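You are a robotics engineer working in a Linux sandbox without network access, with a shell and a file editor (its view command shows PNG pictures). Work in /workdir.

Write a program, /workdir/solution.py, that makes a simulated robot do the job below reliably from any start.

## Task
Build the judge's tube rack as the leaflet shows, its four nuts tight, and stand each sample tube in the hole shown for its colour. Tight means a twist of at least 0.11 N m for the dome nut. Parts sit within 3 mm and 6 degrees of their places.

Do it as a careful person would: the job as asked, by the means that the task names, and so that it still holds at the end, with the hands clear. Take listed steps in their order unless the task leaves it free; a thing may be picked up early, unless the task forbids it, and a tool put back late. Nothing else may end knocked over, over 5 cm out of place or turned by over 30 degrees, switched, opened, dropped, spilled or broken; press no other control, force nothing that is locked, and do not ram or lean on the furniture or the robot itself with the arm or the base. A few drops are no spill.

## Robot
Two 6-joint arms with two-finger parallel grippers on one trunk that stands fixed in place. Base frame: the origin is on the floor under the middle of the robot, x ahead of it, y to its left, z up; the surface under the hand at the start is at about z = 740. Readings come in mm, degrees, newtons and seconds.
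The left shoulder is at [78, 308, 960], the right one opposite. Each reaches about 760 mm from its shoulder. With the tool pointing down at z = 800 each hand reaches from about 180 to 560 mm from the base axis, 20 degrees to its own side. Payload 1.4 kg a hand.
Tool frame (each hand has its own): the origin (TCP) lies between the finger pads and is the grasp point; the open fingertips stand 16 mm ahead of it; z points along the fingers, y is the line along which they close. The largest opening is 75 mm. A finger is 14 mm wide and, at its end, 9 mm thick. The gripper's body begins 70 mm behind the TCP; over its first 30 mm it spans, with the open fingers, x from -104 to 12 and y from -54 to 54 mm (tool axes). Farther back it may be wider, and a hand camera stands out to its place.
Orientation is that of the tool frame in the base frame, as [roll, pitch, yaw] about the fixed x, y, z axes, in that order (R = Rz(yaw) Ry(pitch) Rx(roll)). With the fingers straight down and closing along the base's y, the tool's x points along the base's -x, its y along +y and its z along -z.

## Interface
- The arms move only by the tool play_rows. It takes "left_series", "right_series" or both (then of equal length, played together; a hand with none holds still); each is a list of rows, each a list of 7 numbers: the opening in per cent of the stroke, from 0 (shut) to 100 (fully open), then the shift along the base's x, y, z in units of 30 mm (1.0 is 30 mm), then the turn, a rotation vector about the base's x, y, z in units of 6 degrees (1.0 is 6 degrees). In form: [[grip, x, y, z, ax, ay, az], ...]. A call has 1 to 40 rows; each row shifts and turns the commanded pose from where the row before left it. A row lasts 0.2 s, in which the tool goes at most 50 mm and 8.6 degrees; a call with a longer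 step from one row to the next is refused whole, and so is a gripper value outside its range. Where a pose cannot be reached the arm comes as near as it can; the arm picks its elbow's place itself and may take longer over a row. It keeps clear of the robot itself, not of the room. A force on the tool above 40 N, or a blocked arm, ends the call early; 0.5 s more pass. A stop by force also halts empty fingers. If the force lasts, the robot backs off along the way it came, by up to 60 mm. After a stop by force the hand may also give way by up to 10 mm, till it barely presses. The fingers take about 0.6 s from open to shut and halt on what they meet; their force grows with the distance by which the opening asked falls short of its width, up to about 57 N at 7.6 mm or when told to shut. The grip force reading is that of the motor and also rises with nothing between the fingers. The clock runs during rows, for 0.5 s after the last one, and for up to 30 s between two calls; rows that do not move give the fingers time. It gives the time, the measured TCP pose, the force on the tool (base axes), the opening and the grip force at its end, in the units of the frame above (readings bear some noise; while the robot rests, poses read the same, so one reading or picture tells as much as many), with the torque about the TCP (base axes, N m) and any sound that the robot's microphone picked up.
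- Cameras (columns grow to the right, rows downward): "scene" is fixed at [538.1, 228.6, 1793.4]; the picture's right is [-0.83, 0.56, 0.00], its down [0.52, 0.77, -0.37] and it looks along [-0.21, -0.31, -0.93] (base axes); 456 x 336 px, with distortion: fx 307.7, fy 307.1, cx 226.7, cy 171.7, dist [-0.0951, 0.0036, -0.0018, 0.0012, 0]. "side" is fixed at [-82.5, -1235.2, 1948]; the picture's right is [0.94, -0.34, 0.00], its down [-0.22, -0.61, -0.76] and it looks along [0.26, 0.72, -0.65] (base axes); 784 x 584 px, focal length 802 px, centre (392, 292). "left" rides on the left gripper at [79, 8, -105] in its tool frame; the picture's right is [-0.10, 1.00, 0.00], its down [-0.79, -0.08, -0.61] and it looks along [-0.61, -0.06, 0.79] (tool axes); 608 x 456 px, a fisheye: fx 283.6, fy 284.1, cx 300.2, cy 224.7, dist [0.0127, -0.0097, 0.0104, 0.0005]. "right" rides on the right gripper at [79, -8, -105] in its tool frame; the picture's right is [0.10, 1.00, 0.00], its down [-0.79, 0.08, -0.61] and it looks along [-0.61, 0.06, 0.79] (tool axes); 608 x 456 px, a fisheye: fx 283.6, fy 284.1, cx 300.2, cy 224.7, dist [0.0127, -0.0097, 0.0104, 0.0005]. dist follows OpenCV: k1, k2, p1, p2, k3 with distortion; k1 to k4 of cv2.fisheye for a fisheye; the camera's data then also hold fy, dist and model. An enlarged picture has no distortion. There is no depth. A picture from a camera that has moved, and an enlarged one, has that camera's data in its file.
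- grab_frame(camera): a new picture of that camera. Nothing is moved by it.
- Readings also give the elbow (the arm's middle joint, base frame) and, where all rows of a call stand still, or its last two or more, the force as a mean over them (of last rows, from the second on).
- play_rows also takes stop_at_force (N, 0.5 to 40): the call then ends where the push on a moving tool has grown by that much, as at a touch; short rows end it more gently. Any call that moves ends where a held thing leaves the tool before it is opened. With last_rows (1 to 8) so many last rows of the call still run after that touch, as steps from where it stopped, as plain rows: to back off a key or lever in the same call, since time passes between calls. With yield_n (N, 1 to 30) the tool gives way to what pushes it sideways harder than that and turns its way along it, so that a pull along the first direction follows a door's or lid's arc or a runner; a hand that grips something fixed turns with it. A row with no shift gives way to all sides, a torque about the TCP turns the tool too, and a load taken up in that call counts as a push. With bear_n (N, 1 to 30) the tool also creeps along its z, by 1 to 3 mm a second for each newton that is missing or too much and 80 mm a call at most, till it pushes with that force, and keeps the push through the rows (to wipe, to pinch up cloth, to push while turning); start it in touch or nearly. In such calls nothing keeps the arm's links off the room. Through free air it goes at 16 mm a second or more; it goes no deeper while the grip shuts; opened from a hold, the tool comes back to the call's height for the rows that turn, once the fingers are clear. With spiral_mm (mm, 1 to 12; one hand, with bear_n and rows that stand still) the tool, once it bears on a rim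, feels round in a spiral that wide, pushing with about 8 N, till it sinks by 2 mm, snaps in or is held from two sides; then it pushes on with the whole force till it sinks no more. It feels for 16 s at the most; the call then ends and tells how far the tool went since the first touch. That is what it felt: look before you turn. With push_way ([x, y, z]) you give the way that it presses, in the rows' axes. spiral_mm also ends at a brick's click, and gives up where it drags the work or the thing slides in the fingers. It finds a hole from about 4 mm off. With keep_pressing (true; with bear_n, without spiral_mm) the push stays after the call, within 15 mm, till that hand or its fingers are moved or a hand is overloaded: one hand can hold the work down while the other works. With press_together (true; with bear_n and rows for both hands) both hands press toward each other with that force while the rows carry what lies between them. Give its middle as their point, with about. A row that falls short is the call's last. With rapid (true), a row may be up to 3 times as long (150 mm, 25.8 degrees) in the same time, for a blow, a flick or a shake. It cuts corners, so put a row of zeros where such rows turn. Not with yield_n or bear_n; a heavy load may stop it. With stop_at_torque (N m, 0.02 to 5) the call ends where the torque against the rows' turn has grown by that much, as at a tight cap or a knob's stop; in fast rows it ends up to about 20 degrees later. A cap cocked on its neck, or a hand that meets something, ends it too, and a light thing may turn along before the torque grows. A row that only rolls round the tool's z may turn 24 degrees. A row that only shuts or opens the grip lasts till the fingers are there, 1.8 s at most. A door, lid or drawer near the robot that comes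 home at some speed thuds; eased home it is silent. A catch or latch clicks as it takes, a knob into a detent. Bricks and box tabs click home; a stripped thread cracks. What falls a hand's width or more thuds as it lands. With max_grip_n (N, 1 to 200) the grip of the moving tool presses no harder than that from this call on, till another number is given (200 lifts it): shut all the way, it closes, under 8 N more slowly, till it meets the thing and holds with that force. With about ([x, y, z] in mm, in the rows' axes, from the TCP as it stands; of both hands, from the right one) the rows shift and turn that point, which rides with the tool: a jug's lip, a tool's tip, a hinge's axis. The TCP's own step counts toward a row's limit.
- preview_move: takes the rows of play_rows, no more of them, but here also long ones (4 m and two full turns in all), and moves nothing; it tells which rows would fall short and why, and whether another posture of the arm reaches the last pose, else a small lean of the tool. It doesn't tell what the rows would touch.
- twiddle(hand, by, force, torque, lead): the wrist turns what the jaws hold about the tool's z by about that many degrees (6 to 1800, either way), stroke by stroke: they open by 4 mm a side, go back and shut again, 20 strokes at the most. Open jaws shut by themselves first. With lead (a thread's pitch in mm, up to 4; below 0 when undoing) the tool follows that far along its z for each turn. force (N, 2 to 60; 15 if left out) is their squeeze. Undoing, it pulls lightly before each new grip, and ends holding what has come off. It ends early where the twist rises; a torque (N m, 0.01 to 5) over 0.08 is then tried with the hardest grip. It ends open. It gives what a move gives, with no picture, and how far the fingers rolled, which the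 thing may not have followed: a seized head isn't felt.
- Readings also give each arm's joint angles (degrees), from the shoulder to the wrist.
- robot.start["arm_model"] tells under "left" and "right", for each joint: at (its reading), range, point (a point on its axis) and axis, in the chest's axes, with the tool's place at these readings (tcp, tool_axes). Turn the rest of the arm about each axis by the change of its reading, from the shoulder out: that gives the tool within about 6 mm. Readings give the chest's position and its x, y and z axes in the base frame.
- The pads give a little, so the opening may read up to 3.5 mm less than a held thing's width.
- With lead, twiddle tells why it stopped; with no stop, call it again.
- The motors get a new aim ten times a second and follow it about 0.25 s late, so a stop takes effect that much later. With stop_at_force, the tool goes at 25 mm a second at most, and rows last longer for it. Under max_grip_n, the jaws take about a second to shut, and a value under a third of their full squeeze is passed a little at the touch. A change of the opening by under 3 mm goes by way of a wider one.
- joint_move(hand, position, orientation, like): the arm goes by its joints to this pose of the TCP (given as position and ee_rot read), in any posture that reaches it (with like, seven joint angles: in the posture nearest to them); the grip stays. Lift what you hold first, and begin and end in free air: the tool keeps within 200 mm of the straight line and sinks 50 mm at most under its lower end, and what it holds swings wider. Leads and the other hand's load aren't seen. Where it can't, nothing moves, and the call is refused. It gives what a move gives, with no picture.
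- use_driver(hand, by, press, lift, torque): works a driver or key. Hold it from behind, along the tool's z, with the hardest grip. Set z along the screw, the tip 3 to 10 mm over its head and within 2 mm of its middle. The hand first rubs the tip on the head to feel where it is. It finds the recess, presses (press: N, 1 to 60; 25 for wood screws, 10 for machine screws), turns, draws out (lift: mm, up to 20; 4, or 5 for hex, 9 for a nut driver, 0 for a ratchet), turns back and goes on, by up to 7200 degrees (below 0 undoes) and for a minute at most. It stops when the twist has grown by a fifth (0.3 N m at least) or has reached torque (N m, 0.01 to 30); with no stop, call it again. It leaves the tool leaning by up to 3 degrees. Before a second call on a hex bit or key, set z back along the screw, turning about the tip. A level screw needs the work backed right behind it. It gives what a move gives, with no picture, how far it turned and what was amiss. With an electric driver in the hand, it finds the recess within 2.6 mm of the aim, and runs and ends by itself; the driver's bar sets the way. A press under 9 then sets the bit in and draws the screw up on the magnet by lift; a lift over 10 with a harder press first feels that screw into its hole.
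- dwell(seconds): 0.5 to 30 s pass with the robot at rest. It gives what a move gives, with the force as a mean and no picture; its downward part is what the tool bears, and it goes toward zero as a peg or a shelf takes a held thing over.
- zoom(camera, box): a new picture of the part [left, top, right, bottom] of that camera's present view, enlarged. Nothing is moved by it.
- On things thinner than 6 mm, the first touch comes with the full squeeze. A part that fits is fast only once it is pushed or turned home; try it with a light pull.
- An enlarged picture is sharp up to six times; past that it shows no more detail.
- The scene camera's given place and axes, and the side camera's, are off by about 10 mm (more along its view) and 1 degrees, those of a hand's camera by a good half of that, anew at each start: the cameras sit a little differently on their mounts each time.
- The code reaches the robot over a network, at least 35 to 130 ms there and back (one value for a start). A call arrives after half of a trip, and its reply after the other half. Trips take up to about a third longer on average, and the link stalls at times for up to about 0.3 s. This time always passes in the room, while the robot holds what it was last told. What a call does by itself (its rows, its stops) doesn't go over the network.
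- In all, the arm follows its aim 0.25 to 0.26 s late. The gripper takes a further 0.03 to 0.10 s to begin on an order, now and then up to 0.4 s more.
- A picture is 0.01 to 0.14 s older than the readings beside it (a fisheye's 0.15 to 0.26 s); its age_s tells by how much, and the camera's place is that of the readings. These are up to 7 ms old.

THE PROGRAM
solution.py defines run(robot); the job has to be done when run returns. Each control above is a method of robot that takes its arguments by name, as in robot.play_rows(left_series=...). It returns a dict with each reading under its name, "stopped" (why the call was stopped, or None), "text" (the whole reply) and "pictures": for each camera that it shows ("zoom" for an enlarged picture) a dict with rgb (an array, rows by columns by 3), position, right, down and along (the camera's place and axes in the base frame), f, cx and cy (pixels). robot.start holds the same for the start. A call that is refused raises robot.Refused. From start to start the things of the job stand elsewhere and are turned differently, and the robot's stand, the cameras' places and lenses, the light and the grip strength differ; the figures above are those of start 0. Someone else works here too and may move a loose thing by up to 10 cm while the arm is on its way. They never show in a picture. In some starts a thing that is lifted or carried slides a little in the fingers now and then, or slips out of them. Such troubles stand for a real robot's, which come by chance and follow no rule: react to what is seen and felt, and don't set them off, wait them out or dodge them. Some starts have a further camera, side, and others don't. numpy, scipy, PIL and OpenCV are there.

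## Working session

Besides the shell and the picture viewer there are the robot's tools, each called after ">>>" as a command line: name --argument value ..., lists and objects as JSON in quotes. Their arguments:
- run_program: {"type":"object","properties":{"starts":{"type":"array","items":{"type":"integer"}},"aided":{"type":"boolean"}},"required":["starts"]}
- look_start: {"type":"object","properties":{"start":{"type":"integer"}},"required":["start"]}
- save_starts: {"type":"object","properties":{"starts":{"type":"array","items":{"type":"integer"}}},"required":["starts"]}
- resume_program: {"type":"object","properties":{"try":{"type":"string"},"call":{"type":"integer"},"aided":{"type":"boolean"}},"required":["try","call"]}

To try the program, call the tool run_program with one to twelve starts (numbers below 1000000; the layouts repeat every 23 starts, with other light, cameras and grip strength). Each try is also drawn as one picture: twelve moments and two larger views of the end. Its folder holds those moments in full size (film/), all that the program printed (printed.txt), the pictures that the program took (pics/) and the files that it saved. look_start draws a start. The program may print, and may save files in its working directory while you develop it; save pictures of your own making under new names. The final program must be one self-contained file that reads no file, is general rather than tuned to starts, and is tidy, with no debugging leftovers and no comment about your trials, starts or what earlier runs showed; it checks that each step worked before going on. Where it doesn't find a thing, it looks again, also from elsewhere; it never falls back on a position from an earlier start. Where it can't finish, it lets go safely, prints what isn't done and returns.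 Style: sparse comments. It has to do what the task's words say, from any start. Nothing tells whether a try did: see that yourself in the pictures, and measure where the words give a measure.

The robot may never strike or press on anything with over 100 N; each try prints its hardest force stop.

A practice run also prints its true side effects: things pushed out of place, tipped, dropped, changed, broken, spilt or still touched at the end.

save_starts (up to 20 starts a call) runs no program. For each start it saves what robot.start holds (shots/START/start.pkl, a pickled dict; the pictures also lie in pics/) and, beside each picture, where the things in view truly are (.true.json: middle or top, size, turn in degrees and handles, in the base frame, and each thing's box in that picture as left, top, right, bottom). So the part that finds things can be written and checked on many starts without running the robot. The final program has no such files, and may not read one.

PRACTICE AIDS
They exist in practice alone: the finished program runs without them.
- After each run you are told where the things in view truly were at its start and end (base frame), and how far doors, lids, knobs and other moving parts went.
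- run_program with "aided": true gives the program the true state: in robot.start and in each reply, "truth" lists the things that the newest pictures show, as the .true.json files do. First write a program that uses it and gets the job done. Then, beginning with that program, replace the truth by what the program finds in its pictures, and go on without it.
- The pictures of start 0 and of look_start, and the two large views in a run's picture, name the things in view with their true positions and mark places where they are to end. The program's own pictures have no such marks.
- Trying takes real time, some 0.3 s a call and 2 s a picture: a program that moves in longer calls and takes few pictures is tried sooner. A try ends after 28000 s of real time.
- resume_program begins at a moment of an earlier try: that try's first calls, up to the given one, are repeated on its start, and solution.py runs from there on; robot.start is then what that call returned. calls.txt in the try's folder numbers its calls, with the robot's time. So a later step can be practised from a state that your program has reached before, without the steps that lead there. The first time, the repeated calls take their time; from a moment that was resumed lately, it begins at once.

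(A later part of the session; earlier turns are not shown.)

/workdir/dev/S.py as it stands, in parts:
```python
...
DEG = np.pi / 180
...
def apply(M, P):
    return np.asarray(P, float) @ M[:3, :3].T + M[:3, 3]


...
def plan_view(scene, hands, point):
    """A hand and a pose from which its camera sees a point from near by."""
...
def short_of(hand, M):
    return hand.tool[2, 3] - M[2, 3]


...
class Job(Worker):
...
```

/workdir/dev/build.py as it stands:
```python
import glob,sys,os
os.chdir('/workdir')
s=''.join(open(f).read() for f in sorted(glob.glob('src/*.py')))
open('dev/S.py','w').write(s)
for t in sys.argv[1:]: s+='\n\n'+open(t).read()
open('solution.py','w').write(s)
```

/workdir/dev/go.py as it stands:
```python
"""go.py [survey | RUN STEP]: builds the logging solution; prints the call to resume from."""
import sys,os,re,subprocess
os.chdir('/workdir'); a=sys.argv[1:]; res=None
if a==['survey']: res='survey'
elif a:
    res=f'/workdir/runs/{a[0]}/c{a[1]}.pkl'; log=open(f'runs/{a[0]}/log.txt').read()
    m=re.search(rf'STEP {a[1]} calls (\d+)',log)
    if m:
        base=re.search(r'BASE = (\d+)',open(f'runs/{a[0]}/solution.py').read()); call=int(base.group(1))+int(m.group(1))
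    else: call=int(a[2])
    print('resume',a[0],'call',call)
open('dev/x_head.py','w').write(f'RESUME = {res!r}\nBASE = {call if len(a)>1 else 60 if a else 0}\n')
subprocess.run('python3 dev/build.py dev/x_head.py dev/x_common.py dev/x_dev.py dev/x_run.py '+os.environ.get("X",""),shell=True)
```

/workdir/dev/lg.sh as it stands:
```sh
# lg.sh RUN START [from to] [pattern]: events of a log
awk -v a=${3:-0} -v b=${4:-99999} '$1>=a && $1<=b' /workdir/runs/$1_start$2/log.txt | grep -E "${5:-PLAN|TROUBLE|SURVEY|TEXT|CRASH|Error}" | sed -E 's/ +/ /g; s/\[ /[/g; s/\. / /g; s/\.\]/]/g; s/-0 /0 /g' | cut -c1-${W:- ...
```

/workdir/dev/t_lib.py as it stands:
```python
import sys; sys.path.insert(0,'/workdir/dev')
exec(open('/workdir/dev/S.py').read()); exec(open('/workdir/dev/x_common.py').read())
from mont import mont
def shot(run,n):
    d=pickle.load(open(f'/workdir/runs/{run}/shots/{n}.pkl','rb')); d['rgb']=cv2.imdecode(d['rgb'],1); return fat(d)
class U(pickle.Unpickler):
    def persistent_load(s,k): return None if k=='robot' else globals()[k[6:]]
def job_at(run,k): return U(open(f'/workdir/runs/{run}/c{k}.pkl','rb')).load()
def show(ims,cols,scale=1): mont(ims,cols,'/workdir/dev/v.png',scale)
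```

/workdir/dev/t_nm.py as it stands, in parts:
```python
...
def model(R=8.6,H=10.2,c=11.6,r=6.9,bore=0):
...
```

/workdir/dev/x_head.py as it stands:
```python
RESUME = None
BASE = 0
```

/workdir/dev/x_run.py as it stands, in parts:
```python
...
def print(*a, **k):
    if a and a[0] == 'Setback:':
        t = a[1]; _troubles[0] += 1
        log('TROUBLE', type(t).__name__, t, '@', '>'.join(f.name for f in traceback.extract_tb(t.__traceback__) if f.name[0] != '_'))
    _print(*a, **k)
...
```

```bash
cd /workdir && cat > dev/t_pv.py <<'E'
from t_lib import *
job=job_at('041_start127',20); sc=job.scene
for pt in ((732,-6,748),(772,108,748),(400,100,748),(250,0,748),(420,600,748)):
    t0=time.time()
    try: h,M=plan_view(sc,job.hands,np.array(pt,float)); print(pt,h.name,M[:3,3].round(),'lean %.0f'%np.degrees(np.arccos(-M[2,2])),'dist %.0f'%norm(apply(M,h.model.mount[:3,3])-pt),'%.1fs'%(time.time()-t0))
    except Lost: print(pt,'lost')
E
cd dev; python3 t_pv.py; cd ..; python3 dev/lint.py | head -20; W=100 bash dev/lg.sh 041 134 330 460 "STEP|PLAN"; cat > dev/x_lim.py <<'E'
LIMIT = 4
_on = Job.is_on
def _io(self, seated, mouth):
    keep = []; g = globals(); eh = g['examine_held']
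    g['examine_held'] = lambda *a: keep.append(eh(*a)) or keep[-1]
    try: r = _on(self, seated, mouth)
    finally: g['examine_held'] = eh
    h = keep[0]; log('ISON', self.thing.kind, r, 'height %.1f' % short_of(self.hand, mouth), 'None' if h is None else 'tilt %.1f off %.1f' % (norm(h[:3, 2] - self.held[:3, 2]) / DEG, norm((self.hand.tool @ h - seated)[:2, 3])))
    return r
Job.is_on = _io
E
sed -n '2,$p' dev/x_lim.py >> dev/x_run.py; echo "LIMIT = 4" > dev/x_lim.py
```

```text
(732, -6, 748) left [654.  22. 839.] lean 55 dist 228 0.8s
(772, 108, 748) left [694. 136. 839.] lean 55 dist 228 0.7s
(400, 100, 748) left [400. 100. 823.] lean 0 dist 192 0.8s
(250, 0, 748) left [250.   0. 823.] lean 0 dist 192 0.9s
(420, 600, 748) left [420. 600. 823.] lean 0 dist 192 0.8s
unused local gravity_torques centres
unused local camera back
unused local camera about
unused local slopes soft
unused local rectangle_edge x
unused local rectangle_edge y
unused local rectangle_edge z
unused local rectangle_edge sign
unused local rectangle_edge spacing
unused local side_edges low
unused local side_edges high
unused local side_edges sign
unused local side_edges spacing
unused local side_edges spread
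unused local board_outline camera
unused local nut_outline b
unused local route a
unused local route b
unused local box_points spacing
unused local roomy tip
 342 STEP 8 calls 187 parts 3 wall 679
 342 PLAN short [456 256 740] left lean 0 cost 1.4 -> rack [63 19 0] drop 0
 384 STEP 9 calls 214 parts 4 wall 752
 384 PLAN plate [561 2 758] left lean 30 cost 1.5 -> rack [0 0 18] drop 0
 446 STEP 10 calls 256 parts 5 wall 849
 446 PLAN long [381 116 740] right lean 25 cost 0.6 -> rack [-63 -19 18] drop 0
```

```bash
cd /workdir && echo "LIMIT = 2" > dev/x_lim.py && X=dev/x_lim.py python3 dev/go.py 041_start134 9
```

```text
resume 041_start134 call 214
```

>>> resume_program --try "041_start134" --call 214

```text
start 134: the program ran to its end; ended at 383 s after 0 calls; force stops 0; side effects: none; picture: runs/042_start134/film.png
truly, at the start (base frame, mm): rack base middle [349.0, -119.0, 779.0], turned 97.0 degrees; short spacer middle [591.0, 242.0, 747.0], turned -27.0 degrees; long spacer middle [375.0, 118.0, 759.0], turned 163.0 degrees; short spacer middle [448.0, 261.0, 747.0], turned 111.0 degrees; long spacer middle [582.0, 296.0, 759.0], turned -179.0 degrees; short spacer middle [414.0, 102.0, 747.0], turned -171.0 degrees; long spacer middle [397.0, 508.0, 759.0], turned 76.0 degrees; short spacer middle [611.0, 390.0, 747.0], turned 112.0 degrees; long spacer middle [424.0, 165.0, 759.0], turned 64.0 degrees; holed acrylic plate middle [555.0, 8.0, 756.0], turned -74.0 degrees; holed acrylic plate middle [641.0, 33.0, 756.0], turned -74.0 degrees; blue-capped sample tube middle [531.0, -195.0, 802.0], turned -114.0 degrees; blue-capped sample tube middle [467.0, -216.0, 802.0], turned -114.0 degrees; green-capped sample tube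 middle [503.0, -134.0, 802.0], turned -114.0 degrees; green-capped sample tube middle [513.0, -236.0, 802.0], turned -114.0 degrees; yellow-capped sample tube middle [549.0, -154.0, 802.0], turned -114.0 degrees
truly, at the end (base frame, mm): rack base middle [363.0, -103.0, 779.0], turned 100.0 degrees; short spacer middle [348.0, -169.0, 758.0], turned -100.0 degrees; long spacer middle [375.0, 118.0, 759.0], turned 163.0 degrees; short spacer middle [326.0, -45.0, 758.0], turned -14.0 degrees; long spacer middle [582.0, 296.0, 759.0], turned -179.0 degrees; short spacer middle [386.0, -163.0, 758.0], turned -51.0 degrees; long spacer middle [397.0, 508.0, 759.0], turned 76.0 degrees; short spacer middle [363.0, -38.0, 758.0], turned 121.0 degrees; long spacer middle [424.0, 165.0, 759.0], turned 64.0 degrees; holed acrylic plate middle [555.0, 8.0, 756.0], turned -74.0 degrees; holed acrylic plate middle [641.0, 33.0, 756.0], turned -74.0 degrees; blue-capped sample tube middle [531.0, -195.0, 802.0], turned -114.0 degrees; blue-capped sample tube middle [467.0, -216.0, 802.0], turned -114.0 degrees; green-capped sample tube middle [503.0, -134.0, 802.0], turned -114.0 degrees; green-capped sample tube middle [513.0, -236.0, 802.0], turned -114.0 degrees; yellow-capped sample tube middle [549.0, -154.0, 802.0], turned -114.0 degrees
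quit
```

```bash
cd /workdir && echo "LIMIT = 2.5" > dev/x_lim.py && X=dev/x_lim.py python3 dev/go.py 041_start134 9
```

```text
resume 041_start134 call 214
```

>>> resume_program --try "041_start134" --call 214

```text
start 134: the program ran to its end; ended at 491 s after 69 calls; force stops 0; side effects: none; picture: runs/043_start134/film.png
truly, at the start (base frame, mm): rack base middle [349.0, -119.0, 779.0], turned 97.0 degrees; short spacer middle [591.0, 242.0, 747.0], turned -27.0 degrees; long spacer middle [375.0, 118.0, 759.0], turned 163.0 degrees; short spacer middle [448.0, 261.0, 747.0], turned 111.0 degrees; long spacer middle [582.0, 296.0, 759.0], turned -179.0 degrees; short spacer middle [414.0, 102.0, 747.0], turned -171.0 degrees; long spacer middle [397.0, 508.0, 759.0], turned 76.0 degrees; short spacer middle [611.0, 390.0, 747.0], turned 112.0 degrees; long spacer middle [424.0, 165.0, 759.0], turned 64.0 degrees; holed acrylic plate middle [555.0, 8.0, 756.0], turned -74.0 degrees; holed acrylic plate middle [641.0, 33.0, 756.0], turned -74.0 degrees; blue-capped sample tube middle [531.0, -195.0, 802.0], turned -114.0 degrees; blue-capped sample tube middle [467.0, -216.0, 802.0], turned -114.0 degrees; green-capped sample tube middle [503.0, -134.0, 802.0], turned -114.0 degrees; green-capped sample tube middle [513.0, -236.0, 802.0], turned -114.0 degrees; yellow-capped sample tube middle [549.0, -154.0, 802.0], turned -114.0 degrees
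truly, at the end (base frame, mm): rack base middle [363.0, -103.0, 779.0], turned 100.0 degrees; short spacer middle [348.0, -169.0, 758.0], turned -100.0 degrees; long spacer middle [386.0, -162.0, 788.0], turned 132.0 degrees; short spacer middle [326.0, -45.0, 758.0], turned -14.0 degrees; long spacer middle [582.0, 296.0, 759.0], turned -179.0 degrees; short spacer middle [386.0, -163.0, 758.0], turned -51.0 degrees; long spacer middle [397.0, 508.0, 759.0], turned 76.0 degrees; short spacer middle [363.0, -38.0, 758.0], turned 121.0 degrees; long spacer middle [424.0, 165.0, 759.0], turned 64.0 degrees; holed acrylic plate middle [356.0, -104.0, 767.0], turned -80.0 degrees; holed acrylic plate middle [641.0, 33.0, 756.0], turned -74.0 degrees; blue-capped sample tube middle [531.0, -195.0, 802.0], turned -114.0 degrees; blue-capped sample tube middle [467.0, -216.0, 802.0], turned -114.0 degrees; green-capped sample tube middle [503.0, -134.0, 802.0], turned -114.0 degrees; green-capped sample tube middle [513.0, -236.0, 802.0], turned -114.0 degrees; yellow-capped sample tube middle [549.0, -154.0, 802.0], turned -114.0 degrees
quit
```

```bash
cd /workdir; W=170 bash dev/lg.sh 043 134 0 9999 "PLAN|TROUBLE|PECK|ISON|CRASH|Error|AIM|held"
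```

```text
 383 PLAN plate [561 2 758] left lean 45 cost 0.9 -> rack [0 0 18] drop 0
 418 AIM plate lacking 1.8 slid 0.9 along -0.4 rayz -0.16 [0 0 0]
 424 PECK plate -8.4 aside 1.1
 425 ISON plate True height -13.3 tilt 0.0 off 0.8
 438 PLAN long [381 116 740] right lean 25 cost 0.6 -> rack [-63 -19 18] drop 0
 476 AIM long lacking -1.3 slid 0.5 along 0.7 rayz -0.63 [1.1 0.4 -0.9]
 483 PECK long -9.1 aside 1.7
 485 ISON long True height -14.0 tilt 0.2 off 0.6
```

```bash
cd /workdir && sed -i '1s/.*/LIMIT, TROUBLES, SURVEYS, SHORT = 105, 10, 5, False/' dev/x_run.py && python3 dev/go.py && tail -5 solution.py
```

```text
    try: r = _on(self, seated, mouth)
    finally: g['examine_held'] = eh
    h = keep[0]; log('ISON', self.thing.kind, r, 'height %.1f' % short_of(self.hand, mouth), 'None' if h is None else 'tilt %.1f off %.1f' % (norm(h[:3, 2] - self.held[:3, 2]) / DEG, norm((self.hand.tool @ h - seated)[:2, 3])))
    return r
Job.is_on = _io
```

>>> run_program --starts '[139,140,141,144,146,150,151,152,154,156,157]'

```text
start 139: the program ran to its end; ended at 2063 s after 1039 calls; force stops 0; side effects: none; picture: runs/044_start139/film.png
truly, at the start (base frame, mm): rack base middle [352.0, 1.0, 779.0], turned -148.0 degrees; short spacer middle [483.0, 324.0, 755.0], turned 112.0 degrees; long spacer middle [293.0, 168.0, 759.0], turned -58.0 degrees; short spacer middle [601.0, 416.0, 747.0], turned -83.0 degrees; long spacer middle [317.0, 287.0, 759.0], turned -167.0 degrees; short spacer middle [313.0, 214.0, 747.0], turned -167.0 degrees; long spacer middle [396.0, 205.0, 767.0], turned 69.0 degrees; short spacer middle [675.0, 289.0, 747.0], turned -85.0 degrees; long spacer middle [618.0, 201.0, 759.0], turned -26.0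 degrees; holed acrylic plate middle [508.0, 63.0, 756.0], turned -92.0 degrees; holed acrylic plate middle [598.0, 60.0, 756.0], turned -92.0 degrees; blue-capped sample tube middle [363.0, -178.0, 802.0], turned -68.0 degrees; blue-capped sample tube middle [333.0, -238.0, 802.0], turned -68.0 degrees; green-capped sample tube middle [300.0, -155.0, 802.0], turned -68.0 degrees; green-capped sample tube middle [379.0, -220.0, 802.0], turned -68.0 degrees; yellow-capped sample tube middle [346.0, -136.0, 802.0], turned -68.0 degrees
truly, at the end (base frame, mm): rack base middle [351.0, 40.0, 779.0], turned -129.0 degrees; long spacer middle [331.0, -26.0, 788.0], turned -75.0 degrees; short spacer middle [331.0, -25.0, 758.0], turned 159.0 degrees; long spacer middle [412.0, 72.0, 788.0], turned 170.0 degrees; short spacer middle [412.0, 72.0, 758.0], turned 127.0 degrees; long spacer middle [382.0, 96.0, 788.0], turned 39.0 degrees; short spacer middle [303.0, -1.0, 758.0], turned -40.0 degrees; long spacer middle [302.0, -1.0, 788.0], turned -69.0 degrees; holed acrylic plate middle [357.0, 36.0, 767.0], turned -130.0 degrees; holed acrylic plate middle [357.0, 34.0, 809.0], turned -129.0 degrees; blue-capped sample tube middle [366.0, 67.0, 807.0], turned -43.0 degrees; blue-capped sample tube middle [389.0, 50.0, 807.0], turned -6.0 degrees; green-capped sample tube middle [368.0, 26.0, 807.0], turned -47.0 degrees; green-capped sample tube middle [346.0, 42.0, 807.0], turned 84.0 degrees; yellow-capped sample tube middle [326.0, 18.0, 807.0], turned -94.0 degrees; red-capped sample tube middle [348.0, 1.0, 807.0], turned -36.0 degrees

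start 140: the program ran to its end; ended at 2573 s after 1334 calls; force stops 0; side effects: none; picture: runs/044_start140/film.png
truly, at the start (base frame, mm): rack base middle [704.0, -208.0, 779.0], turned 99.0 degrees; short spacer middle [557.0, 101.0, 747.0], turned 135.0 degrees; long spacer middle [667.0, 78.0, 759.0], turned 98.0 degrees; short spacer middle [666.0, 162.0, 747.0], turned -160.0 degrees; long spacer middle [324.0, 288.0, 759.0], turned 6.0 degrees; short spacer middle [352.0, 11.0, 747.0], turned -111.0 degrees; long spacer middle [346.0, 255.0, 759.0], turned -90.0 degrees; short spacer middle [526.0, 366.0, 755.0], turned -92.0 degrees; long spacer middle [633.0, 267.0, 759.0], turned 50.0 degrees; holed acrylic plate middle [570.0, -11.0, 756.0], turned -102.0 degrees; holed acrylic plate middle [658.0, -30.0, 756.0], turned -102.0 degrees; blue-capped sample tube middle [454.0, -154.0, 802.0], turned -106.0 degrees; blue-capped sample tube middle [393.0, -184.0, 802.0], turned -106.0 degrees; green-capped sample tube middle [417.0, -97.0, 802.0], turned -106.0 degrees; green-capped sample tube middle [441.0, -197.0, 802.0], turned -106.0 degrees; yellow-capped sample tube middle [466.0, -110.0, 802.0], turned -106.0 degrees
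truly, at the end (base frame, mm): rack base middle [392.0, 114.0, 779.0], turned 104.0 degrees; short spacer middle [383.0, 47.0, 758.0], turned -71.0 degrees; long spacer middle [352.0, 169.0, 788.0], turned -72.0 degrees; short spacer middle [352.0, 170.0, 758.0], turned 126.0 degrees; long spacer middle [389.0, 178.0, 788.0], turned 0.0 degrees; short spacer middle [388.0, 179.0, 758.0], turned 87.0 degrees; long spacer middle [419.0, 56.0, 788.0], turned -106.0 degrees; short spacer middle [419.0, 57.0, 758.0], turned -166.0 degrees; long spacer middle [383.0, 47.0, 788.0], turned 14.0 degrees; holed acrylic plate middle [385.0, 113.0, 767.0], turned -76.0 degrees; holed acrylic plate middle [385.0, 113.0, 809.0], turned -77.0 degrees; blue-capped sample tube middle [408.0, 85.0, 807.0], turned -43.0 degrees; blue-capped sample tube middle [379.0, 79.0, 807.0], turned -92.0 degrees; green-capped sample tube middle [399.0, 117.0, 807.0], turned -82.0 degrees; green-capped sample tube middle [372.0, 110.0, 807.0], turned -133.0 degrees; yellow-capped sample tube middle [392.0, 147.0, 807.0], turned -53.0 degrees
Setback: the short does not sit well in the fingers
Setback: the short does not sit well in the fingers
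Setback: the plate does not go in
Setback: the plate does not go in

start 141: the program ran to its end; ended at 1474 s after 690 calls; force stops 0; side effects: none; picture: runs/044_start141/film.png
truly, at the start (base frame, mm): rack base middle [395.0, -150.0, 779.0], turned 174.0 degrees; short spacer middle [373.0, 41.0, 747.0], turned -143.0 degrees; long spacer middle [338.0, 191.0, 759.0], turned -147.0 degrees; short spacer middle [588.0, 199.0, 747.0], turned -108.0 degrees; long spacer middle [608.0, 32.0, 759.0], turned -111.0 degrees; short spacer middle [316.0, -4.0, 747.0], turned -180.0 degrees; long spacer middle [699.0, 92.0, 759.0], turned 1.0 degrees; short spacer middle [317.0, 108.0, 747.0], turned -4.0 degrees; long spacer middle [677.0, 47.0, 759.0], turned 31.0 degrees; holed acrylic plate middle [526.0, -65.0, 756.0], turned -92.0 degrees; holed acrylic plate middle [616.0, -68.0, 756.0], turned -92.0 degrees; blue-capped sample tube middle [429.0, -319.0, 802.0], turned -107.0 degrees; blue-capped sample tube middle [368.0, -347.0, 802.0], turned -107.0 degrees; green-capped sample tube middle [395.0, -262.0, 802.0], turned -107.0 degrees; green-capped sample tube middle [416.0, -362.0, 802.0], turned -107.0 degrees; yellow-capped sample tube middle [442.0, -276.0, 802.0], turned -107.0 degrees
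truly, at the end (base frame, mm): rack base middle [354.0, -117.0, 779.0], turned 141.0 degrees; short spacer middle [387.0, -178.0, 758.0], turned 124.0 degrees; long spacer middle [338.0, 191.0, 759.0], turned -147.0 degrees; short spacer middle [313.0, -69.0, 758.0], turned 53.0 degrees; long spacer middle [608.0, 32.0, 759.0], turned -111.0 degrees; short spacer middle [410.0, -148.0, 758.0], turned 153.0 degrees; long spacer middle [699.0, 92.0, 759.0], turned 1.0 degrees; short spacer middle [317.0, 108.0, 747.0], turned -4.0 degrees; long spacer middle [677.0, 47.0, 759.0], turned 31.0 degrees; holed acrylic plate middle [526.0, -65.0, 756.0], turned -92.0 degrees; holed acrylic plate middle [616.0, -68.0, 756.0], turned -92.0 degrees; blue-capped sample tube middle [429.0, -319.0, 802.0], turned -107.0 degrees; blue-capped sample tube middle [368.0, -347.0, 802.0], turned -107.0 degrees; green-capped sample tube middle [395.0, -262.0, 802.0], turned -107.0 degrees; green-capped sample tube middle [416.0, -362.0, 802.0], turned -107.0 degrees; yellow-capped sample tube middle [442.0, -276.0, 802.0], turned -107.0 degrees
Setback: no short is to be had
Setback: no short is to be had
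Setback: no short is to be had
Setback: no short is to be had
Setback: no short is to be had
quit

start 144: the program ran to its end; ended at 2141 s after 1062 calls; force stops 0; side effects: none; picture: runs/044_start144/film.png
truly, at the start (base frame, mm): rack base middle [466.0, -94.0, 779.0], turned 92.0 degrees; short spacer middle [542.0, 340.0, 747.0], turned -49.0 degrees; long spacer middle [535.0, 59.0, 759.0], turned 73.0 degrees; short spacer middle [480.0, 282.0, 755.0], turned -8.0 degrees; long spacer middle [723.0, 277.0, 759.0], turned 65.0 degrees; short spacer middle [386.0, 79.0, 747.0], turned 140.0 degrees; long spacer middle [502.0, 19.0, 759.0], turned 65.0 degrees; short spacer middle [579.0, 55.0, 747.0], turned 152.0 degrees; long spacer middle [684.0, 132.0, 759.0], turned -178.0 degrees; holed acrylic plate middle [573.0, -74.0, 756.0], turned -86.0 degrees; holed acrylic plate middle [663.0, -68.0, 756.0], turned -86.0 degrees; blue-capped sample tube middle [410.0, -317.0, 802.0], turned -102.0 degrees; blue-capped sample tube middle [352.0, -350.0, 802.0], turned -102.0 degrees; green-capped sample tube middle [371.0, -262.0, 802.0], turned -102.0 degrees; green-capped sample tube middle [400.0, -361.0, 802.0], turned -102.0 degrees; yellow-capped sample tube middle [420.0, -273.0, 802.0], turned -102.0 degrees
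truly, at the end (base frame, mm): rack base middle [400.0, -89.0, 779.0], turned 107.0 degrees; short spacer middle [394.0, -157.0, 758.0], turned -112.0 degrees; long spacer middle [393.0, -157.0, 788.0], turned -103.0 degrees; short spacer middle [393.0, -25.0, 758.0], turned -22.0 degrees; long spacer middle [394.0, -25.0, 788.0], turned 56.0 degrees; short spacer middle [430.0, -146.0, 758.0], turned -174.0 degrees; long spacer middle [430.0, -146.0, 788.0], turned 48.0 degrees; short spacer middle [357.0, -36.0, 758.0], turned 118.0 degrees; long spacer middle [357.0, -37.0, 788.0], turned 72.0 degrees; holed acrylic plate middle [394.0, -91.0, 767.0], turned -73.0 degrees; holed acrylic plate middle [393.0, -91.0, 809.0], turned -74.0 degrees; blue-capped sample tube middle [416.0, -119.0, 807.0], turned -118.0 degrees; blue-capped sample tube middle [390.0, -126.0, 807.0], turned 14.0 degrees; green-capped sample tube middle [379.0, -97.0, 807.0], turned -76.0 degrees; green-capped sample tube middle [409.0, -88.0, 807.0], turned -26.0 degrees; yellow-capped sample tube middle [399.0, -55.0, 807.0], turned -17.0 degrees

start 146: the program ran to its end; ended at 2242 s after 1156 calls; force stops 0; side effects: none; picture: runs/044_start146/film.png
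truly, at the start (base frame, mm): rack base middle [335.0, 39.0, 779.0], turned -50.0 degrees; short spacer middle [470.0, 363.0, 755.0], turned 169.0 degrees; long spacer middle [568.0, 152.0, 759.0], turned -128.0 degrees; short spacer middle [293.0, 165.0, 747.0], turned -136.0 degrees; long spacer middle [260.0, 301.0, 759.0], turned -9.0 degrees; short spacer middle [373.0, 150.0, 747.0], turned -17.0 degrees; long spacer middle [467.0, 547.0, 759.0], turned 96.0 degrees; short spacer middle [234.0, 372.0, 747.0], turned 162.0 degrees; long spacer middle [350.0, 203.0, 759.0], turned 177.0 degrees; holed acrylic plate middle [477.0, 53.0, 756.0], turned -99.0 degrees; holed acrylic plate middle [566.0, 38.0, 756.0], turned -99.0 degrees; blue-capped sample tube middle [419.0, -169.0, 802.0], turned -80.0 degrees; blue-capped sample tube middle [377.0, -222.0, 802.0], turned -80.0 degrees; green-capped sample tube middle [361.0, -134.0, 802.0], turned -80.0 degrees; green-capped sample tube middle [427.0, -213.0, 802.0], turned -80.0 degrees; yellow-capped sample tube middle [410.0, -125.0, 802.0], turned -80.0 degrees
truly, at the end (base frame, mm): rack base middle [336.0, 38.0, 779.0], turned -53.0 degrees; short spacer middle [395.0, 4.0, 758.0], turned 157.0 degrees; long spacer middle [289.0, 81.0, 788.0], turned -139.0 degrees; short spacer middle [289.0, 81.0, 758.0], turned 135.0 degrees; long spacer middle [319.0, 104.0, 788.0], turned 49.0 degrees; short spacer middle [365.0, -19.0, 758.0], turned -104.0 degrees; long spacer middle [365.0, -20.0, 788.0], turned -36.0 degrees; short spacer middle [319.0, 105.0, 758.0], turned 115.0 degrees; long spacer middle [395.0, 4.0, 788.0], turned -159.0 degrees; holed acrylic plate middle [342.0, 43.0, 767.0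], turned -52.0 degrees; holed acrylic plate middle [342.0, 42.0, 809.0], turned -53.0 degrees; blue-capped sample tube middle [310.0, 59.0, 807.0], turned -101.0 degrees; blue-capped sample tube middle [334.0, 77.0, 807.0], turned 6.0 degrees; green-capped sample tube middle [331.0, 34.0, 807.0], turned -100.0 degrees; green-capped sample tube middle [353.0, 51.0, 807.0], turned 9.0 degrees; yellow-capped sample tube middle [349.0, 7.0, 807.0], turned -65.0 degrees
Setback: a pose is out of reach

start 150: the program ran to its end; ended at 2634 s after 1399 calls; force stops 0; side effects: none; picture: runs/044_start150/film.png
truly, at the start (base frame, mm): rack base middle [476.0, -115.0, 779.0], turned -75.0 degrees; short spacer middle [723.0, 148.0, 747.0], turned -134.0 degrees; long spacer middle [416.0, 98.0, 759.0], turned 180.0 degrees; short spacer middle [395.0, 6.0, 747.0], turned -110.0 degrees; long spacer middle [440.0, 37.0, 759.0], turned -113.0 degrees; short spacer middle [652.0, 144.0, 747.0], turned 4.0 degrees; long spacer middle [599.0, 51.0, 767.0], turned 142.0 degrees; short spacer middle [738.0, 93.0, 747.0], turned 53.0 degrees; long spacer middle [680.0, -14.0, 759.0], turned -28.0 degrees; holed acrylic plate middle [642.0, -135.0, 756.0], turned -105.0 degrees; holed acrylic plate middle [729.0, -158.0, 756.0], turned -105.0 degrees; blue-capped sample tube middle [453.0, -375.0, 802.0], turned -97.0 degrees; blue-capped sample tube middle [397.0, -414.0, 802.0], turned -97.0 degrees; green-capped sample tube middle [408.0, -324.0, 802.0], turned -97.0 degrees; green-capped sample tube middle [447.0, -420.0, 802.0], turned -97.0 degrees; yellow-capped sample tube middle [458.0, -331.0, 802.0], turned -97.0 degrees
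truly, at the end (base frame, mm): rack base middle [424.0, -177.0, 779.0], turned -83.0 degrees; short spacer middle [421.0, -241.0, 758.0], turned 170.0 degrees; long spacer middle [442.0, -111.0, 788.0], turned 152.0 degrees; short spacer middle [458.0, -236.0, 758.0], turned 149.0 degrees; long spacer middle [458.0, -236.0, 788.0], turned -170.0 degrees; short spacer middle [441.0, -111.0, 758.0], turned -46.0 degrees; long spacer middle [405.0, -116.0, 788.0], turned 101.0 degrees; short spacer middle [405.0, -116.0, 758.0], turned 57.0 degrees; long spacer middle [419.0, -241.0, 788.0], turned 3.0 degrees; holed acrylic plate middle [431.0, -175.0, 767.0], turned -83.0 degrees; holed acrylic plate middle [430.0, -176.0, 809.0], turned -83.0 degrees; blue-capped sample tube middle [411.0, -145.0, 807.0], turned -121.0 degrees; blue-capped sample tube middle [442.0, -142.0, 807.0], turned 21.0 degrees; green-capped sample tube middle [416.0, -178.0, 807.0], turned -129.0 degrees; green-capped sample tube middle [445.0, -175.0, 807.0], turned -58.0 degrees; yellow-capped sample tube middle [419.0, -210.0, 807.0], turned -93.0 degrees
Setback: a small part is not where it was

start 151: the program ran to its end; ended at 2625 s after 1199 calls; force stops 0; side effects: none; picture: runs/044_start151/film.png
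truly, at the start (base frame, mm): rack base middle [413.0, -125.0, 779.0], turned 29.0 degrees; short spacer middle [580.0, 342.0, 747.0], turned -29.0 degrees; long spacer middle [349.0, 263.0, 759.0], turned 144.0 degrees; short spacer middle [451.0, 63.0, 747.0], turned -107.0 degrees; long spacer middle [619.0, 256.0, 759.0], turned -130.0 degrees; short spacer middle [585.0, 85.0, 746.0], turned -1.0 degrees; long spacer middle [755.0, 36.0, 759.0], turned -52.0 degrees; short spacer middle [574.0, -227.0, 747.0], turned -10.0 degrees; long spacer middle [358.0, 205.0, 759.0], turned 117.0 degrees; holed acrylic plate middle [574.0, -20.0, 756.0], turned -97.0 degrees; holed acrylic plate middle [663.0, -30.0, 756.0], turned -97.0 degrees; blue-capped sample tube middle [468.0, -340.0, 802.0], turned -118.0 degrees; blue-capped sample tube middle [403.0, -357.0, 802.0], turned -118.0 degrees; green-capped sample tube middle [445.0, -277.0, 802.0], turned -118.0 degrees; green-capped sample tube middle [447.0, -380.0, 802.0], turned -118.0 degrees; yellow-capped sample tube middle [490.0, -301.0, 802.0], turned -118.0 degrees
truly, at the end (base frame, mm): rack base middle [394.0, -111.0, 779.0], turned 96.0 degrees; short spacer middle [374.0, -176.0, 758.0], turned -100.0 degrees; long spacer middle [400.0, -46.0, 788.0], turned 112.0 degrees; short spacer middle [412.0, -173.0, 758.0], turned -31.0 degrees; long spacer middle [374.0, -175.0, 788.0], turned 174.0 degrees; short spacer middle [362.0, -50.0, 758.0], turned -121.0 degrees; long spacer middle [362.0, -51.0, 788.0], turned -91.0 degrees; short spacer middle [399.0, -46.0, 758.0], turned -15.0 degrees; long spacer middle [412.0, -173.0, 788.0], turned 22.0 degrees; holed acrylic plate middle [388.0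, -112.0, 767.0], turned -84.0 degrees; holed acrylic plate middle [653.0, 8.0, 756.0], turned -97.0 degrees; blue-capped sample tube middle [468.0, -340.0, 802.0], turned -118.0 degrees; blue-capped sample tube middle [403.0, -357.0, 802.0], turned -118.0 degrees; green-capped sample tube middle [445.0, -277.0, 802.0], turned -118.0 degrees; green-capped sample tube middle [447.0, -380.0, 802.0], turned -118.0 degrees; yellow-capped sample tube middle [490.0, -301.0, 802.0], turned -118.0 degrees
Setback: the base is not where it was
Setback: a long cannot be brought to its place
Setback: a long cannot be brought to its place
Setback: the fingers met something on their way down
Setback: the fingers met something on their way down
Setback: no plate is to be had
Setback: no plate is to be had
quit

start 152: the program ran to its end; ended at 2255 s after 1031 calls; force stops 0; side effects: none; picture: runs/044_start152/film.png
truly, at the start (base frame, mm): rack base middle [576.0, -339.0, 779.0], turned -38.0 degrees; short spacer middle [593.0, 57.0, 747.0], turned 126.0 degrees; long spacer middle [553.0, 133.0, 759.0], turned -107.0 degrees; short spacer middle [401.0, 315.0, 747.0], turned 97.0 degrees; long spacer middle [401.0, 281.0, 759.0], turned 125.0 degrees; short spacer middle [307.0, 324.0, 747.0], turned -95.0 degrees; long spacer middle [293.0, 40.0, 759.0], turned 20.0 degrees; short spacer middle [513.0, 84.0, 747.0], turned 162.0 degrees; long spacer middle [621.0, 14.0, 759.0], turned 148.0 degrees; holed acrylic plate middle [434.0, -75.0, 756.0], turned -107.0 degrees; holed acrylic plate middle [520.0, -101.0, 756.0], turned -107.0 degrees; blue-capped sample tube middle [379.0, -325.0, 802.0], turned -109.0 degrees; blue-capped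 sample tube middle [317.0, -351.0, 802.0], turned -109.0 degrees; green-capped sample tube middle [346.0, -266.0, 802.0], turned -109.0 degrees; green-capped sample tube middle [364.0, -367.0, 802.0], turned -109.0 degrees; yellow-capped sample tube middle [393.0, -282.0, 802.0], turned -109.0 degrees
truly, at the end (base frame, mm): rack base middle [326.0, -110.0, 779.0], turned -111.0 degrees; short spacer middle [293.0, -165.0, 758.0], turned 57.0 degrees; long spacer middle [328.0, -178.0, 788.0], turned -127.0 degrees; short spacer middle [338.0, -47.0, 758.0], turned -133.0 degrees; long spacer middle [338.0, -47.0, 788.0], turned -26.0 degrees; short spacer middle [373.0, -61.0, 758.0], turned -96.0 degrees; long spacer middle [374.0, -61.0, 788.0], turned -20.0 degrees; short spacer middle [327.0, -178.0, 758.0], turned 173.0 degrees; long spacer middle [293.0, -164.0, 788.0], turned -179.0 degrees; holed acrylic plate middle [333.0, -113.0, 809.0], turned -111.0 degrees; holed acrylic plate middle [333.0, -112.0, 767.0], turned -111.0 degrees; blue-capped sample tube middle [379.0, -325.0, 802.0], turned -109.0 degrees; blue-capped sample tube middle [317.0, -351.0, 802.0], turned -109.0 degrees; green-capped sample tube middle [346.0, -266.0, 802.0], turned -109.0 degrees; green-capped sample tube middle [364.0, -367.0, 802.0], turned -109.0 degrees; yellow-capped sample tube middle [393.0, -282.0, 802.0], turned -109.0 degrees
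Setback: no nut is to be had
Setback: no nut is to be had
Setback: no nut is to be had
Setback: no nut is to be had
Setback: there is no clear way
Setback: a pose is out of reach
Setback: a pose is out of reach
Setback: a pose is out of reach
Setback: a pose is out of reach
Setback: a pose is out of reach
Not done: 1 of the tight nuts
Not done: 6 of the tubes

start 154: the program ran to its end; ended at 1612 s after 876 calls; force stops 0; side effects: none; picture: runs/044_start154/film.png
truly, at the start (base frame, mm): rack base middle [665.0, -182.0, 779.0], turned 105.0 degrees; short spacer middle [473.0, -24.0, 747.0], turned -35.0 degrees; long spacer middle [335.0, 168.0, 759.0], turned -65.0 degrees; short spacer middle [495.0, 238.0, 755.0], turned 111.0 degrees; long spacer middle [412.0, 45.0, 759.0], turned -11.0 degrees; short spacer middle [489.0, 381.0, 755.0], turned -72.0 degrees; long spacer middle [617.0, 289.0, 759.0], turned -151.0 degrees; short spacer middle [656.0, 250.0, 747.0], turned -131.0 degrees; long spacer middle [400.0, 112.0, 759.0], turned -30.0 degrees; holed acrylic plate middle [586.0, 65.0, 756.0], turned -100.0 degrees; holed acrylic plate middle [675.0, 50.0, 756.0], turned -100.0 degrees; blue-capped sample tube middle [445.0, -223.0, 802.0], turned -101.0 degrees; blue-capped sample tube middle [387.0, -257.0, 802.0], turned -101.0 degrees; green-capped sample tube middle [405.0, -169.0, 802.0], turned -101.0 degrees; green-capped sample tube middle [436.0, -267.0, 802.0], turned -101.0 degrees; yellow-capped sample tube middle [454.0, -178.0, 802.0], turned -101.0 degrees
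truly, at the end (base frame, mm): rack base middle [397.0, -415.0, 779.0], turned 91.0 degrees; short spacer middle [409.0, -478.0, 758.0], turned -170.0 degrees; long spacer middle [407.0, -353.0, 788.0], turned -130.0 degrees; short spacer middle [371.0, -479.0, 758.0], turned 48.0 degrees; long spacer middle [409.0, -478.0, 788.0], turned -93.0 degrees; short spacer middle [369.0, -353.0, 758.0], turned -179.0 degrees; long spacer middle [370.0, -353.0, 788.0], turned 111.0 degrees; short spacer middle [407.0, -352.0, 758.0], turned 146.0 degrees; long spacer middle [371.0, -478.0, 788.0], turned -97.0 degrees; holed acrylic plate middle [389.0, -416.0, 767.0], turned -89.0 degrees; holed acrylic plate middle [403.0, 77.0, 742.0], turned 147.0 degrees; blue-capped sample tube middle [445.0, -223.0, 802.0], turned -101.0 degrees; blue-capped sample tube middle [387.0, -257.0, 802.0], turned -101.0 degrees; green-capped sample tube middle [405.0, -169.0, 802.0], turned -101.0 degrees; green-capped sample tube middle [436.0, -267.0, 802.0], turned -101.0 degrees; yellow-capped sample tube middle [454.0, -178.0, 802.0], turned -101.0 degrees
Setback: no plate is to be had
Setback: no plate is to be had
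Setback: no plate is to be had
Setback: no plate is to be had
Setback: no plate is to be had
quit

start 156: the program ran to its end; ended at 2622 s after 1355 calls; force stops 0; side effects: none; picture: runs/044_start156/film.png
truly, at the start (base frame, mm): rack base middle [331.0, 187.0, 779.0], turned -2.0 degrees; short spacer middle [268.0, 322.0, 747.0], turned -36.0 degrees; long spacer middle [611.0, 344.0, 759.0], turned -90.0 degrees; short spacer middle [402.0, 251.0, 755.0], turned -20.0 degrees; long spacer middle [464.0, 485.0, 759.0], turned -141.0 degrees; short spacer middle [397.0, 64.0, 747.0], turned -102.0 degrees; long spacer middle [270.0, 58.0, 759.0], turned -141.0 degrees; short spacer middle [385.0, 105.0, 747.0], turned 63.0 degrees; long spacer middle [386.0, -32.0, 759.0], turned 39.0 degrees; holed acrylic plate middle [469.0, 115.0, 756.0], turned -80.0 degrees; holed acrylic plate middle [558.0, 131.0, 756.0], turned -80.0 degrees; blue-capped sample tube middle [356.0, -175.0, 802.0], turned -84.0 degrees; blue-capped sample tube middle [311.0, -225.0, 802.0], turned -84.0 degrees; green-capped sample tube middle [301.0, -136.0, 802.0], turned -84.0 degrees; green-capped sample tube middle [361.0, -220.0, 802.0], turned -84.0 degrees; yellow-capped sample tube middle [351.0, -130.0, 802.0], turned -84.0 degrees
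truly, at the end (base frame, mm): rack base middle [333.0, 184.0, 779.0], turned -7.0 degrees; long spacer middle [269.0, 179.0, 788.0], turned -177.0 degrees; short spacer middle [269.0, 180.0, 758.0], turned -44.0 degrees; long spacer middle [395.0, 164.0, 788.0], turned 134.0 degrees; short spacer middle [394.0, 164.0, 758.0], turned -90.0 degrees; long spacer middle [399.0, 203.0, 788.0], turned -59.0 degrees; short spacer middle [273.0, 217.0, 758.0], turned 156.0 degrees; long spacer middle [274.0, 217.0, 788.0], turned 107.0 degrees; holed acrylic plate middle [335.0, 191.0, 767.0], turned -6.0 degrees; holed acrylic plate middle [335.0, 190.0, 809.0], turned -7.0 degrees; blue-capped sample tube middle [356.0, -175.0, 802.0], turned -84.0 degrees; blue-capped sample tube middle [311.0, -225.0, 802.0], turned -84.0 degrees; green-capped sample tube middle [335.0, 204.0, 807.0], turned -21.0 degrees; green-capped sample tube middle [332.0, 175.0, 807.0], turned -20.0 degrees; yellow-capped sample tube middle [453.0, 144.0, 759.0], turned 164.0 degrees; red-capped sample tube middle [367.0, 201.0, 807.0], turned -51.0 degrees
Setback: a small part is not where it was
Setback: the base is not where it was
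Setback: the base is not where it was
Setback: the base is not where it was
Setback: the base is not where it was
quit

start 157: the program ran to its end; ended at 2167 s after 1078 calls; force stops 0; side effects: none; picture: runs/044_start157/film.png
truly, at the start (base frame, mm): rack base middle [349.0, -119.0, 779.0], turned 97.0 degrees; short spacer middle [591.0, 242.0, 747.0], turned -27.0 degrees; long spacer middle [375.0, 118.0, 759.0], turned 163.0 degrees; short spacer middle [448.0, 261.0, 747.0], turned 111.0 degrees; long spacer middle [582.0, 296.0, 759.0], turned -179.0 degrees; short spacer middle [414.0, 102.0, 747.0], turned -171.0 degrees; long spacer middle [398.0, 508.0, 759.0], turned 76.0 degrees; short spacer middle [611.0, 390.0, 747.0], turned 112.0 degrees; long spacer middle [424.0, 165.0, 759.0], turned 64.0 degrees; holed acrylic plate middle [555.0, 8.0, 756.0], turned -74.0 degrees; holed acrylic plate middle [641.0, 33.0, 756.0], turned -74.0 degrees; blue-capped sample tube middle [531.0, -195.0, 802.0], turned -114.0 degrees; blue-capped sample tube middle [467.0, -216.0, 802.0], turned -114.0 degrees; green-capped sample tube middle [503.0, -134.0, 802.0], turned -114.0 degrees; green-capped sample tube middle [513.0, -236.0, 802.0], turned -114.0 degrees; yellow-capped sample tube middle [549.0, -154.0, 802.0], turned -114.0 degrees
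truly, at the end (base frame, mm): rack base middle [374.0, -86.0, 779.0], turned 110.0 degrees; short spacer middle [364.0, -22.0, 758.0], turned 14.0 degrees; long spacer middle [407.0, -141.0, 788.0], turned 132.0 degrees; short spacer middle [328.0, -35.0, 758.0], turned -23.0 degrees; long spacer middle [328.0, -35.0, 788.0], turned 130.0 degrees; long spacer middle [371.0, -154.0, 788.0], turned -15.0 degrees; short spacer middle [371.0, -153.0, 758.0], turned 48.0 degrees; holed acrylic plate middle [368.0, -89.0, 767.0], turned -70.0 degrees; holed acrylic plate middle [366.0, -88.0, 809.0], turned -70.0 degrees; blue-capped sample tube middle [363.0, -124.0, 807.0], turned -63.0 degrees; blue-capped sample tube middle [391.0, -113.0, 807.0], turned 125.0 degrees; green-capped sample tube middle [381.0, -84.0, 807.0], turned -124.0 degrees; green-capped sample tube middle [354.0, -94.0, 807.0], turned -136.0 degrees; yellow-capped sample tube middle [369.0, -53.0, 807.0], turned -55.0 degrees; red-capped sample tube middle [341.0, -62.0, 807.0], turned -155.0 degrees; dome nut middle [371.0, -154.0, 820.0], turned -58.0 degrees
```

```bash
cd /workdir; for s in 141 151 152 154 156; do echo "== $s"; W=330 bash dev/lg.sh 044 $s 0 9999 "SURVEY|TROUBLE|CRASH" | sed -E "s/\['blue.*'red'\]//; s/t[0-9]+\([-0-9,]*\) ?//g; s/work>advance>//" | cut -c1-260; done
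```

```text
== 141
 94 SURVEY [0] (True, array([405., -147., 751]), 176)  p100(535,-50) p100(626,-50) l85(338,201) s83(377,51) s83(587,216) s82(322,5) s82(318,116) n80(430,66) l80(684,68) n79(671,249) n79(648,374) 
 503 TROUBLE Lost no short is to be had @ add>search_for
 608 SURVEY [61] (np.True_, array([358., -114., 751]), 143)  p100(531,-50) p100(623,-49) l85(336,201) n82(321,117) n80(431,67) l80(683,70) n79(670,252) n79(650,372) n76(633,86) l70(703,115) | n32
 707 TROUBLE Lost no short is to be had @ add>search_for
 811 SURVEY [95] (np.True_, array([358., -115., 751]), 143)  p100(531,-50) p100(623,-51) l85(336,201) n82(321,117) n80(431,67) l80(683,70) n79(670,252) n79(650,372) n76(633,86) l70(703,115) | s57
 924 TROUBLE Lost no short is to be had @ add>search_for
 1026 SURVEY [129] (np.True_, array([360., -114., 751]), 143)  p100(531,-49) p100(623,-49) l85(336,201) n82(321,117) n80(431,67) l80(683,70) n79(670,252) n79(650,372) n76(633,86) l70(703,115) | n
 1149 TROUBLE Lost no short is to be had @ add>search_for
 1255 SURVEY [163] (np.True_, array([358., -115., 751]), 143)  p100(531,-50) p100(623,-50) l85(336,201) n82(321,117) n80(431,67) l80(683,70) n79(670,252) n79(650,372) n76(633,86) l70(703,115) | s
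 1376 TROUBLE Lost no short is to be had @ add>search_for
 1474 SURVEY [198] (np.True_, array([359., -115., 751]), 143)  p100(532,-49) p100(624,-49) l85(336,201) n82(321,117) n80(431,67) l80(683,70) n79(670,252) n79(650,372) n76(633,86) l70(703,115) | n
== 151
 99 SURVEY [0] (True, array([405., -117., 751]), 29)  p100(570,-15) p100(660,-25) s101(572,-224) l100(611,261) l99(339,264) s97(572,346) l93(350,208) s89(444,66) n85(392,348) l85(752,42) n84(388,
 628 TROUBLE Lost the base is not where it was @ add>move>thread_on>seek>hover>examine_slab
 752 SURVEY [76] (np.True_, array([382., -111., 751]), 96)  p100(659,-24) l100(355,46) n86(391,349) n86(612,-205) n85(388,262) n84(624,136) l81(749,42) | l73(629,-91) s40(484,223) n40(658,46) s36
 1155 TROUBLE Lost a long cannot be brought to its place @ add>move
 1271 SURVEY [127] (np.True_, array([381., -109., 751]), 96)  p100(660,-25) n89(388,264) n85(622,135) n83(391,350) n81(612,-204) | s59(483,644) s58(375,604) s58(390,604) n57(633,-88) s55(461,634)
 1790 TROUBLE Lost a long cannot be brought to its place @ add>move
 1905 SURVEY [182] (np.True_, array([382., -109., 751]), 96)  p100(660,-24) n86(612,-205) n85(391,350) n83(624,135) n81(388,262) | n64(740,36) n46(723,49) l44(632,-90) n35(375,616) s30(460,652) s
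 2323 TROUBLE Trouble the fingers met something on their way down @ add>move>pick>reach_for
 2353 TROUBLE Trouble the fingers met something on their way down @ add>move>pick>reach_for
 2377 TROUBLE Lost no plate is to be had @ add>search_for
 2486 SURVEY [244] (np.True_, array([382., -110., 751]), 97)  p100(647,13) n86(388,262) n85(391,350) n85(624,136) s85(533,74) | n83(610,-205) s68(559,70) n66(621,64) s65(579,68) n64(634,79) n53(5
 2523 TROUBLE Lost no plate is to be had @ add>search_for
 2625 SURVEY [273] (np.True_, array([382., -109., 751]), 97)  p100(650,14) n83(391,350) n83(612,-205) n82(388,262) n81(622,135) | s77(534,74) s61(575,68) s58(525,-24) n57(620,64) n55(556,70) n54(
== 152
 97 SURVEY [0] (True, array([586., -328., 751]), -37)  p100(437,-70) p100(524,-95) l93(554,142) l89(294,45) l86(626,23) s83(515,92) l83(399,287) s83(596,66) n81(465,320) n79(305,-15) s78(305,329)
 1620 TROUBLE Lost no nut is to be had @ add>search_for
 1732 SURVEY [121] (np.True_, array([335., -109., 751]), -110)  n70(314,181) | s30(679,680) n25(658,664) n22(312,-135) n19(324,-104)
 1814 TROUBLE Lost no nut is to be had @ add>search_for
 1920 SURVEY [153] (np.True_, array([336., -108., 751]), -110)  n70(314,181) | n43(322,-36) n29(362,594) n26(462,622) n26(296,567) s25(434,622) s25(392,608)
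 2034 TROUBLE Lost no nut is to be had @ add>search_for
 2140 SURVEY [185] (np.True_, array([336., -108., 751]), -110)  n70(314,181) | n37(302,-178) n22(320,-44) n20(334,-143) n16(893,210)
 2244 TROUBLE Lost no nut is to be had @ add>search_for
 2255 TROUBLE Trouble there is no clear way @ look_over>survey>park>go>travel
 2255 TROUBLE Trouble a pose is out of reach @ work>recover>rise>glide>joints
 2255 TROUBLE Trouble a pose is out of reach @ work>recover>rise>glide>joints
 2255 TROUBLE Trouble a pose is out of reach @ work>recover>rise>glide>joints
 2255 TROUBLE Trouble a pose is out of reach @ work>recover>rise>glide>joints
 2255 TROUBLE Trouble a pose is out of reach @ work>recover>rise>glide>joints
== 154
 96 SURVEY [0] (True, array([667., -160., 751]), 107)  p100(586,87) p100(676,76) l91(412,60) s90(476,-6) l88(396,128) l84(605,311) l84(329,180) s81(474,396) n80(608,195) s79(646,274) s79(486,255)
 938 TROUBLE Lost no plate is to be had @ add>search_for
 1044 SURVEY [101] (np.True_, array([403., -403., 751]), 92)  p100(400,92) n57(435,219) n79(608,195) n79(408,-72) n78(493,174) | s39(393,-325) n39(368,-364) s37(415,-324) n34(361,-347) n34(366,-3
 1081 TROUBLE Lost no plate is to be had @ add>search_for
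 1186 SURVEY [130] (np.True_, array([403., -403., 751]), 92)  p100(400,92) n57(435,219) n79(494,172) n79(608,195) n69(407,-72) | n31(365,-422) n20(420,-430) n18(879,-197)
 1223 TROUBLE Lost no plate is to be had @ add>search_for
 1328 SURVEY [158] (np.True_, array([403., -402., 751]), 93)  p100(400,92) n57(435,219) n76(409,-72) n74(494,173) n71(610,194) | n34(439,345) s33(388,-324) n30(392,-350) n29(415,-370) n26(414,-38
 1365 TROUBLE Lost no plate is to be had @ add>search_for
 1471 SURVEY [186] (np.True_, array([403., -403., 751]), 93)  p100(401,92) n57(435,219) n75(608,194) n75(406,-72) n75(494,172) | n38(365,-359) s37(370,-470) n36(370,-383) s36(368,-418) n32(388,-3
 1509 TROUBLE Lost no plate is to be had @ add>search_for
 1612 SURVEY [215] (np.True_, array([402., -404., 751]), 93)  p100(400,92) n57(435,219) n73(408,-72) n72(610,195) n72(495,173) | 
== 156
 95 SURVEY [0] (True, array([328., 190., 751]), -2)  p100(468,109) p100(557,124) l100(381,-38) l99(612,338) l94(267,54) l91(464,480) s89(383,100) n84(524,269) s83(393,59) n83(336,70) n83(681,305)
 660 TROUBLE Lost a small part is not where it was @ add>move>pick>reach_for>examine>examine_part
 767 SURVEY [88] (np.True_, array([328., 190., 751]), -1)  n83(564,231) n80(679,305) n79(335,72) n71(436,264) | n45(292,157) s43(350,271) s43(350,372) s38(398,322) n34(379,148) n29(360,-577)
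 1631 TROUBLE Lost the base is not where it was @ add>move>thread_on>seek>hover>examine_slab
 1744 SURVEY [151] (np.True_, array([330., 184., 751]), -7)  n80(339,14) | s46(292,157) n44(267,155) n36(247,180) n35(252,196) n32(365,149) n30(322,-112)
 2027 TROUBLE Lost the base is not where it was @ screw_down>examine>examine_slab
 2123 SURVEY [185] (np.True_, array([330., 185., 751]), -7)  | 
 2390 TROUBLE Lost the base is not where it was @ confirm>examine_slab
 2495 SURVEY [236] (np.True_, array([332., 186., 751]), -7)  | 
 2523 TROUBLE Lost the base is not where it was @ confirm>examine_slab
 2622 SURVEY [265] (np.True_, array([331., 185., 751]), -7)  | 
```

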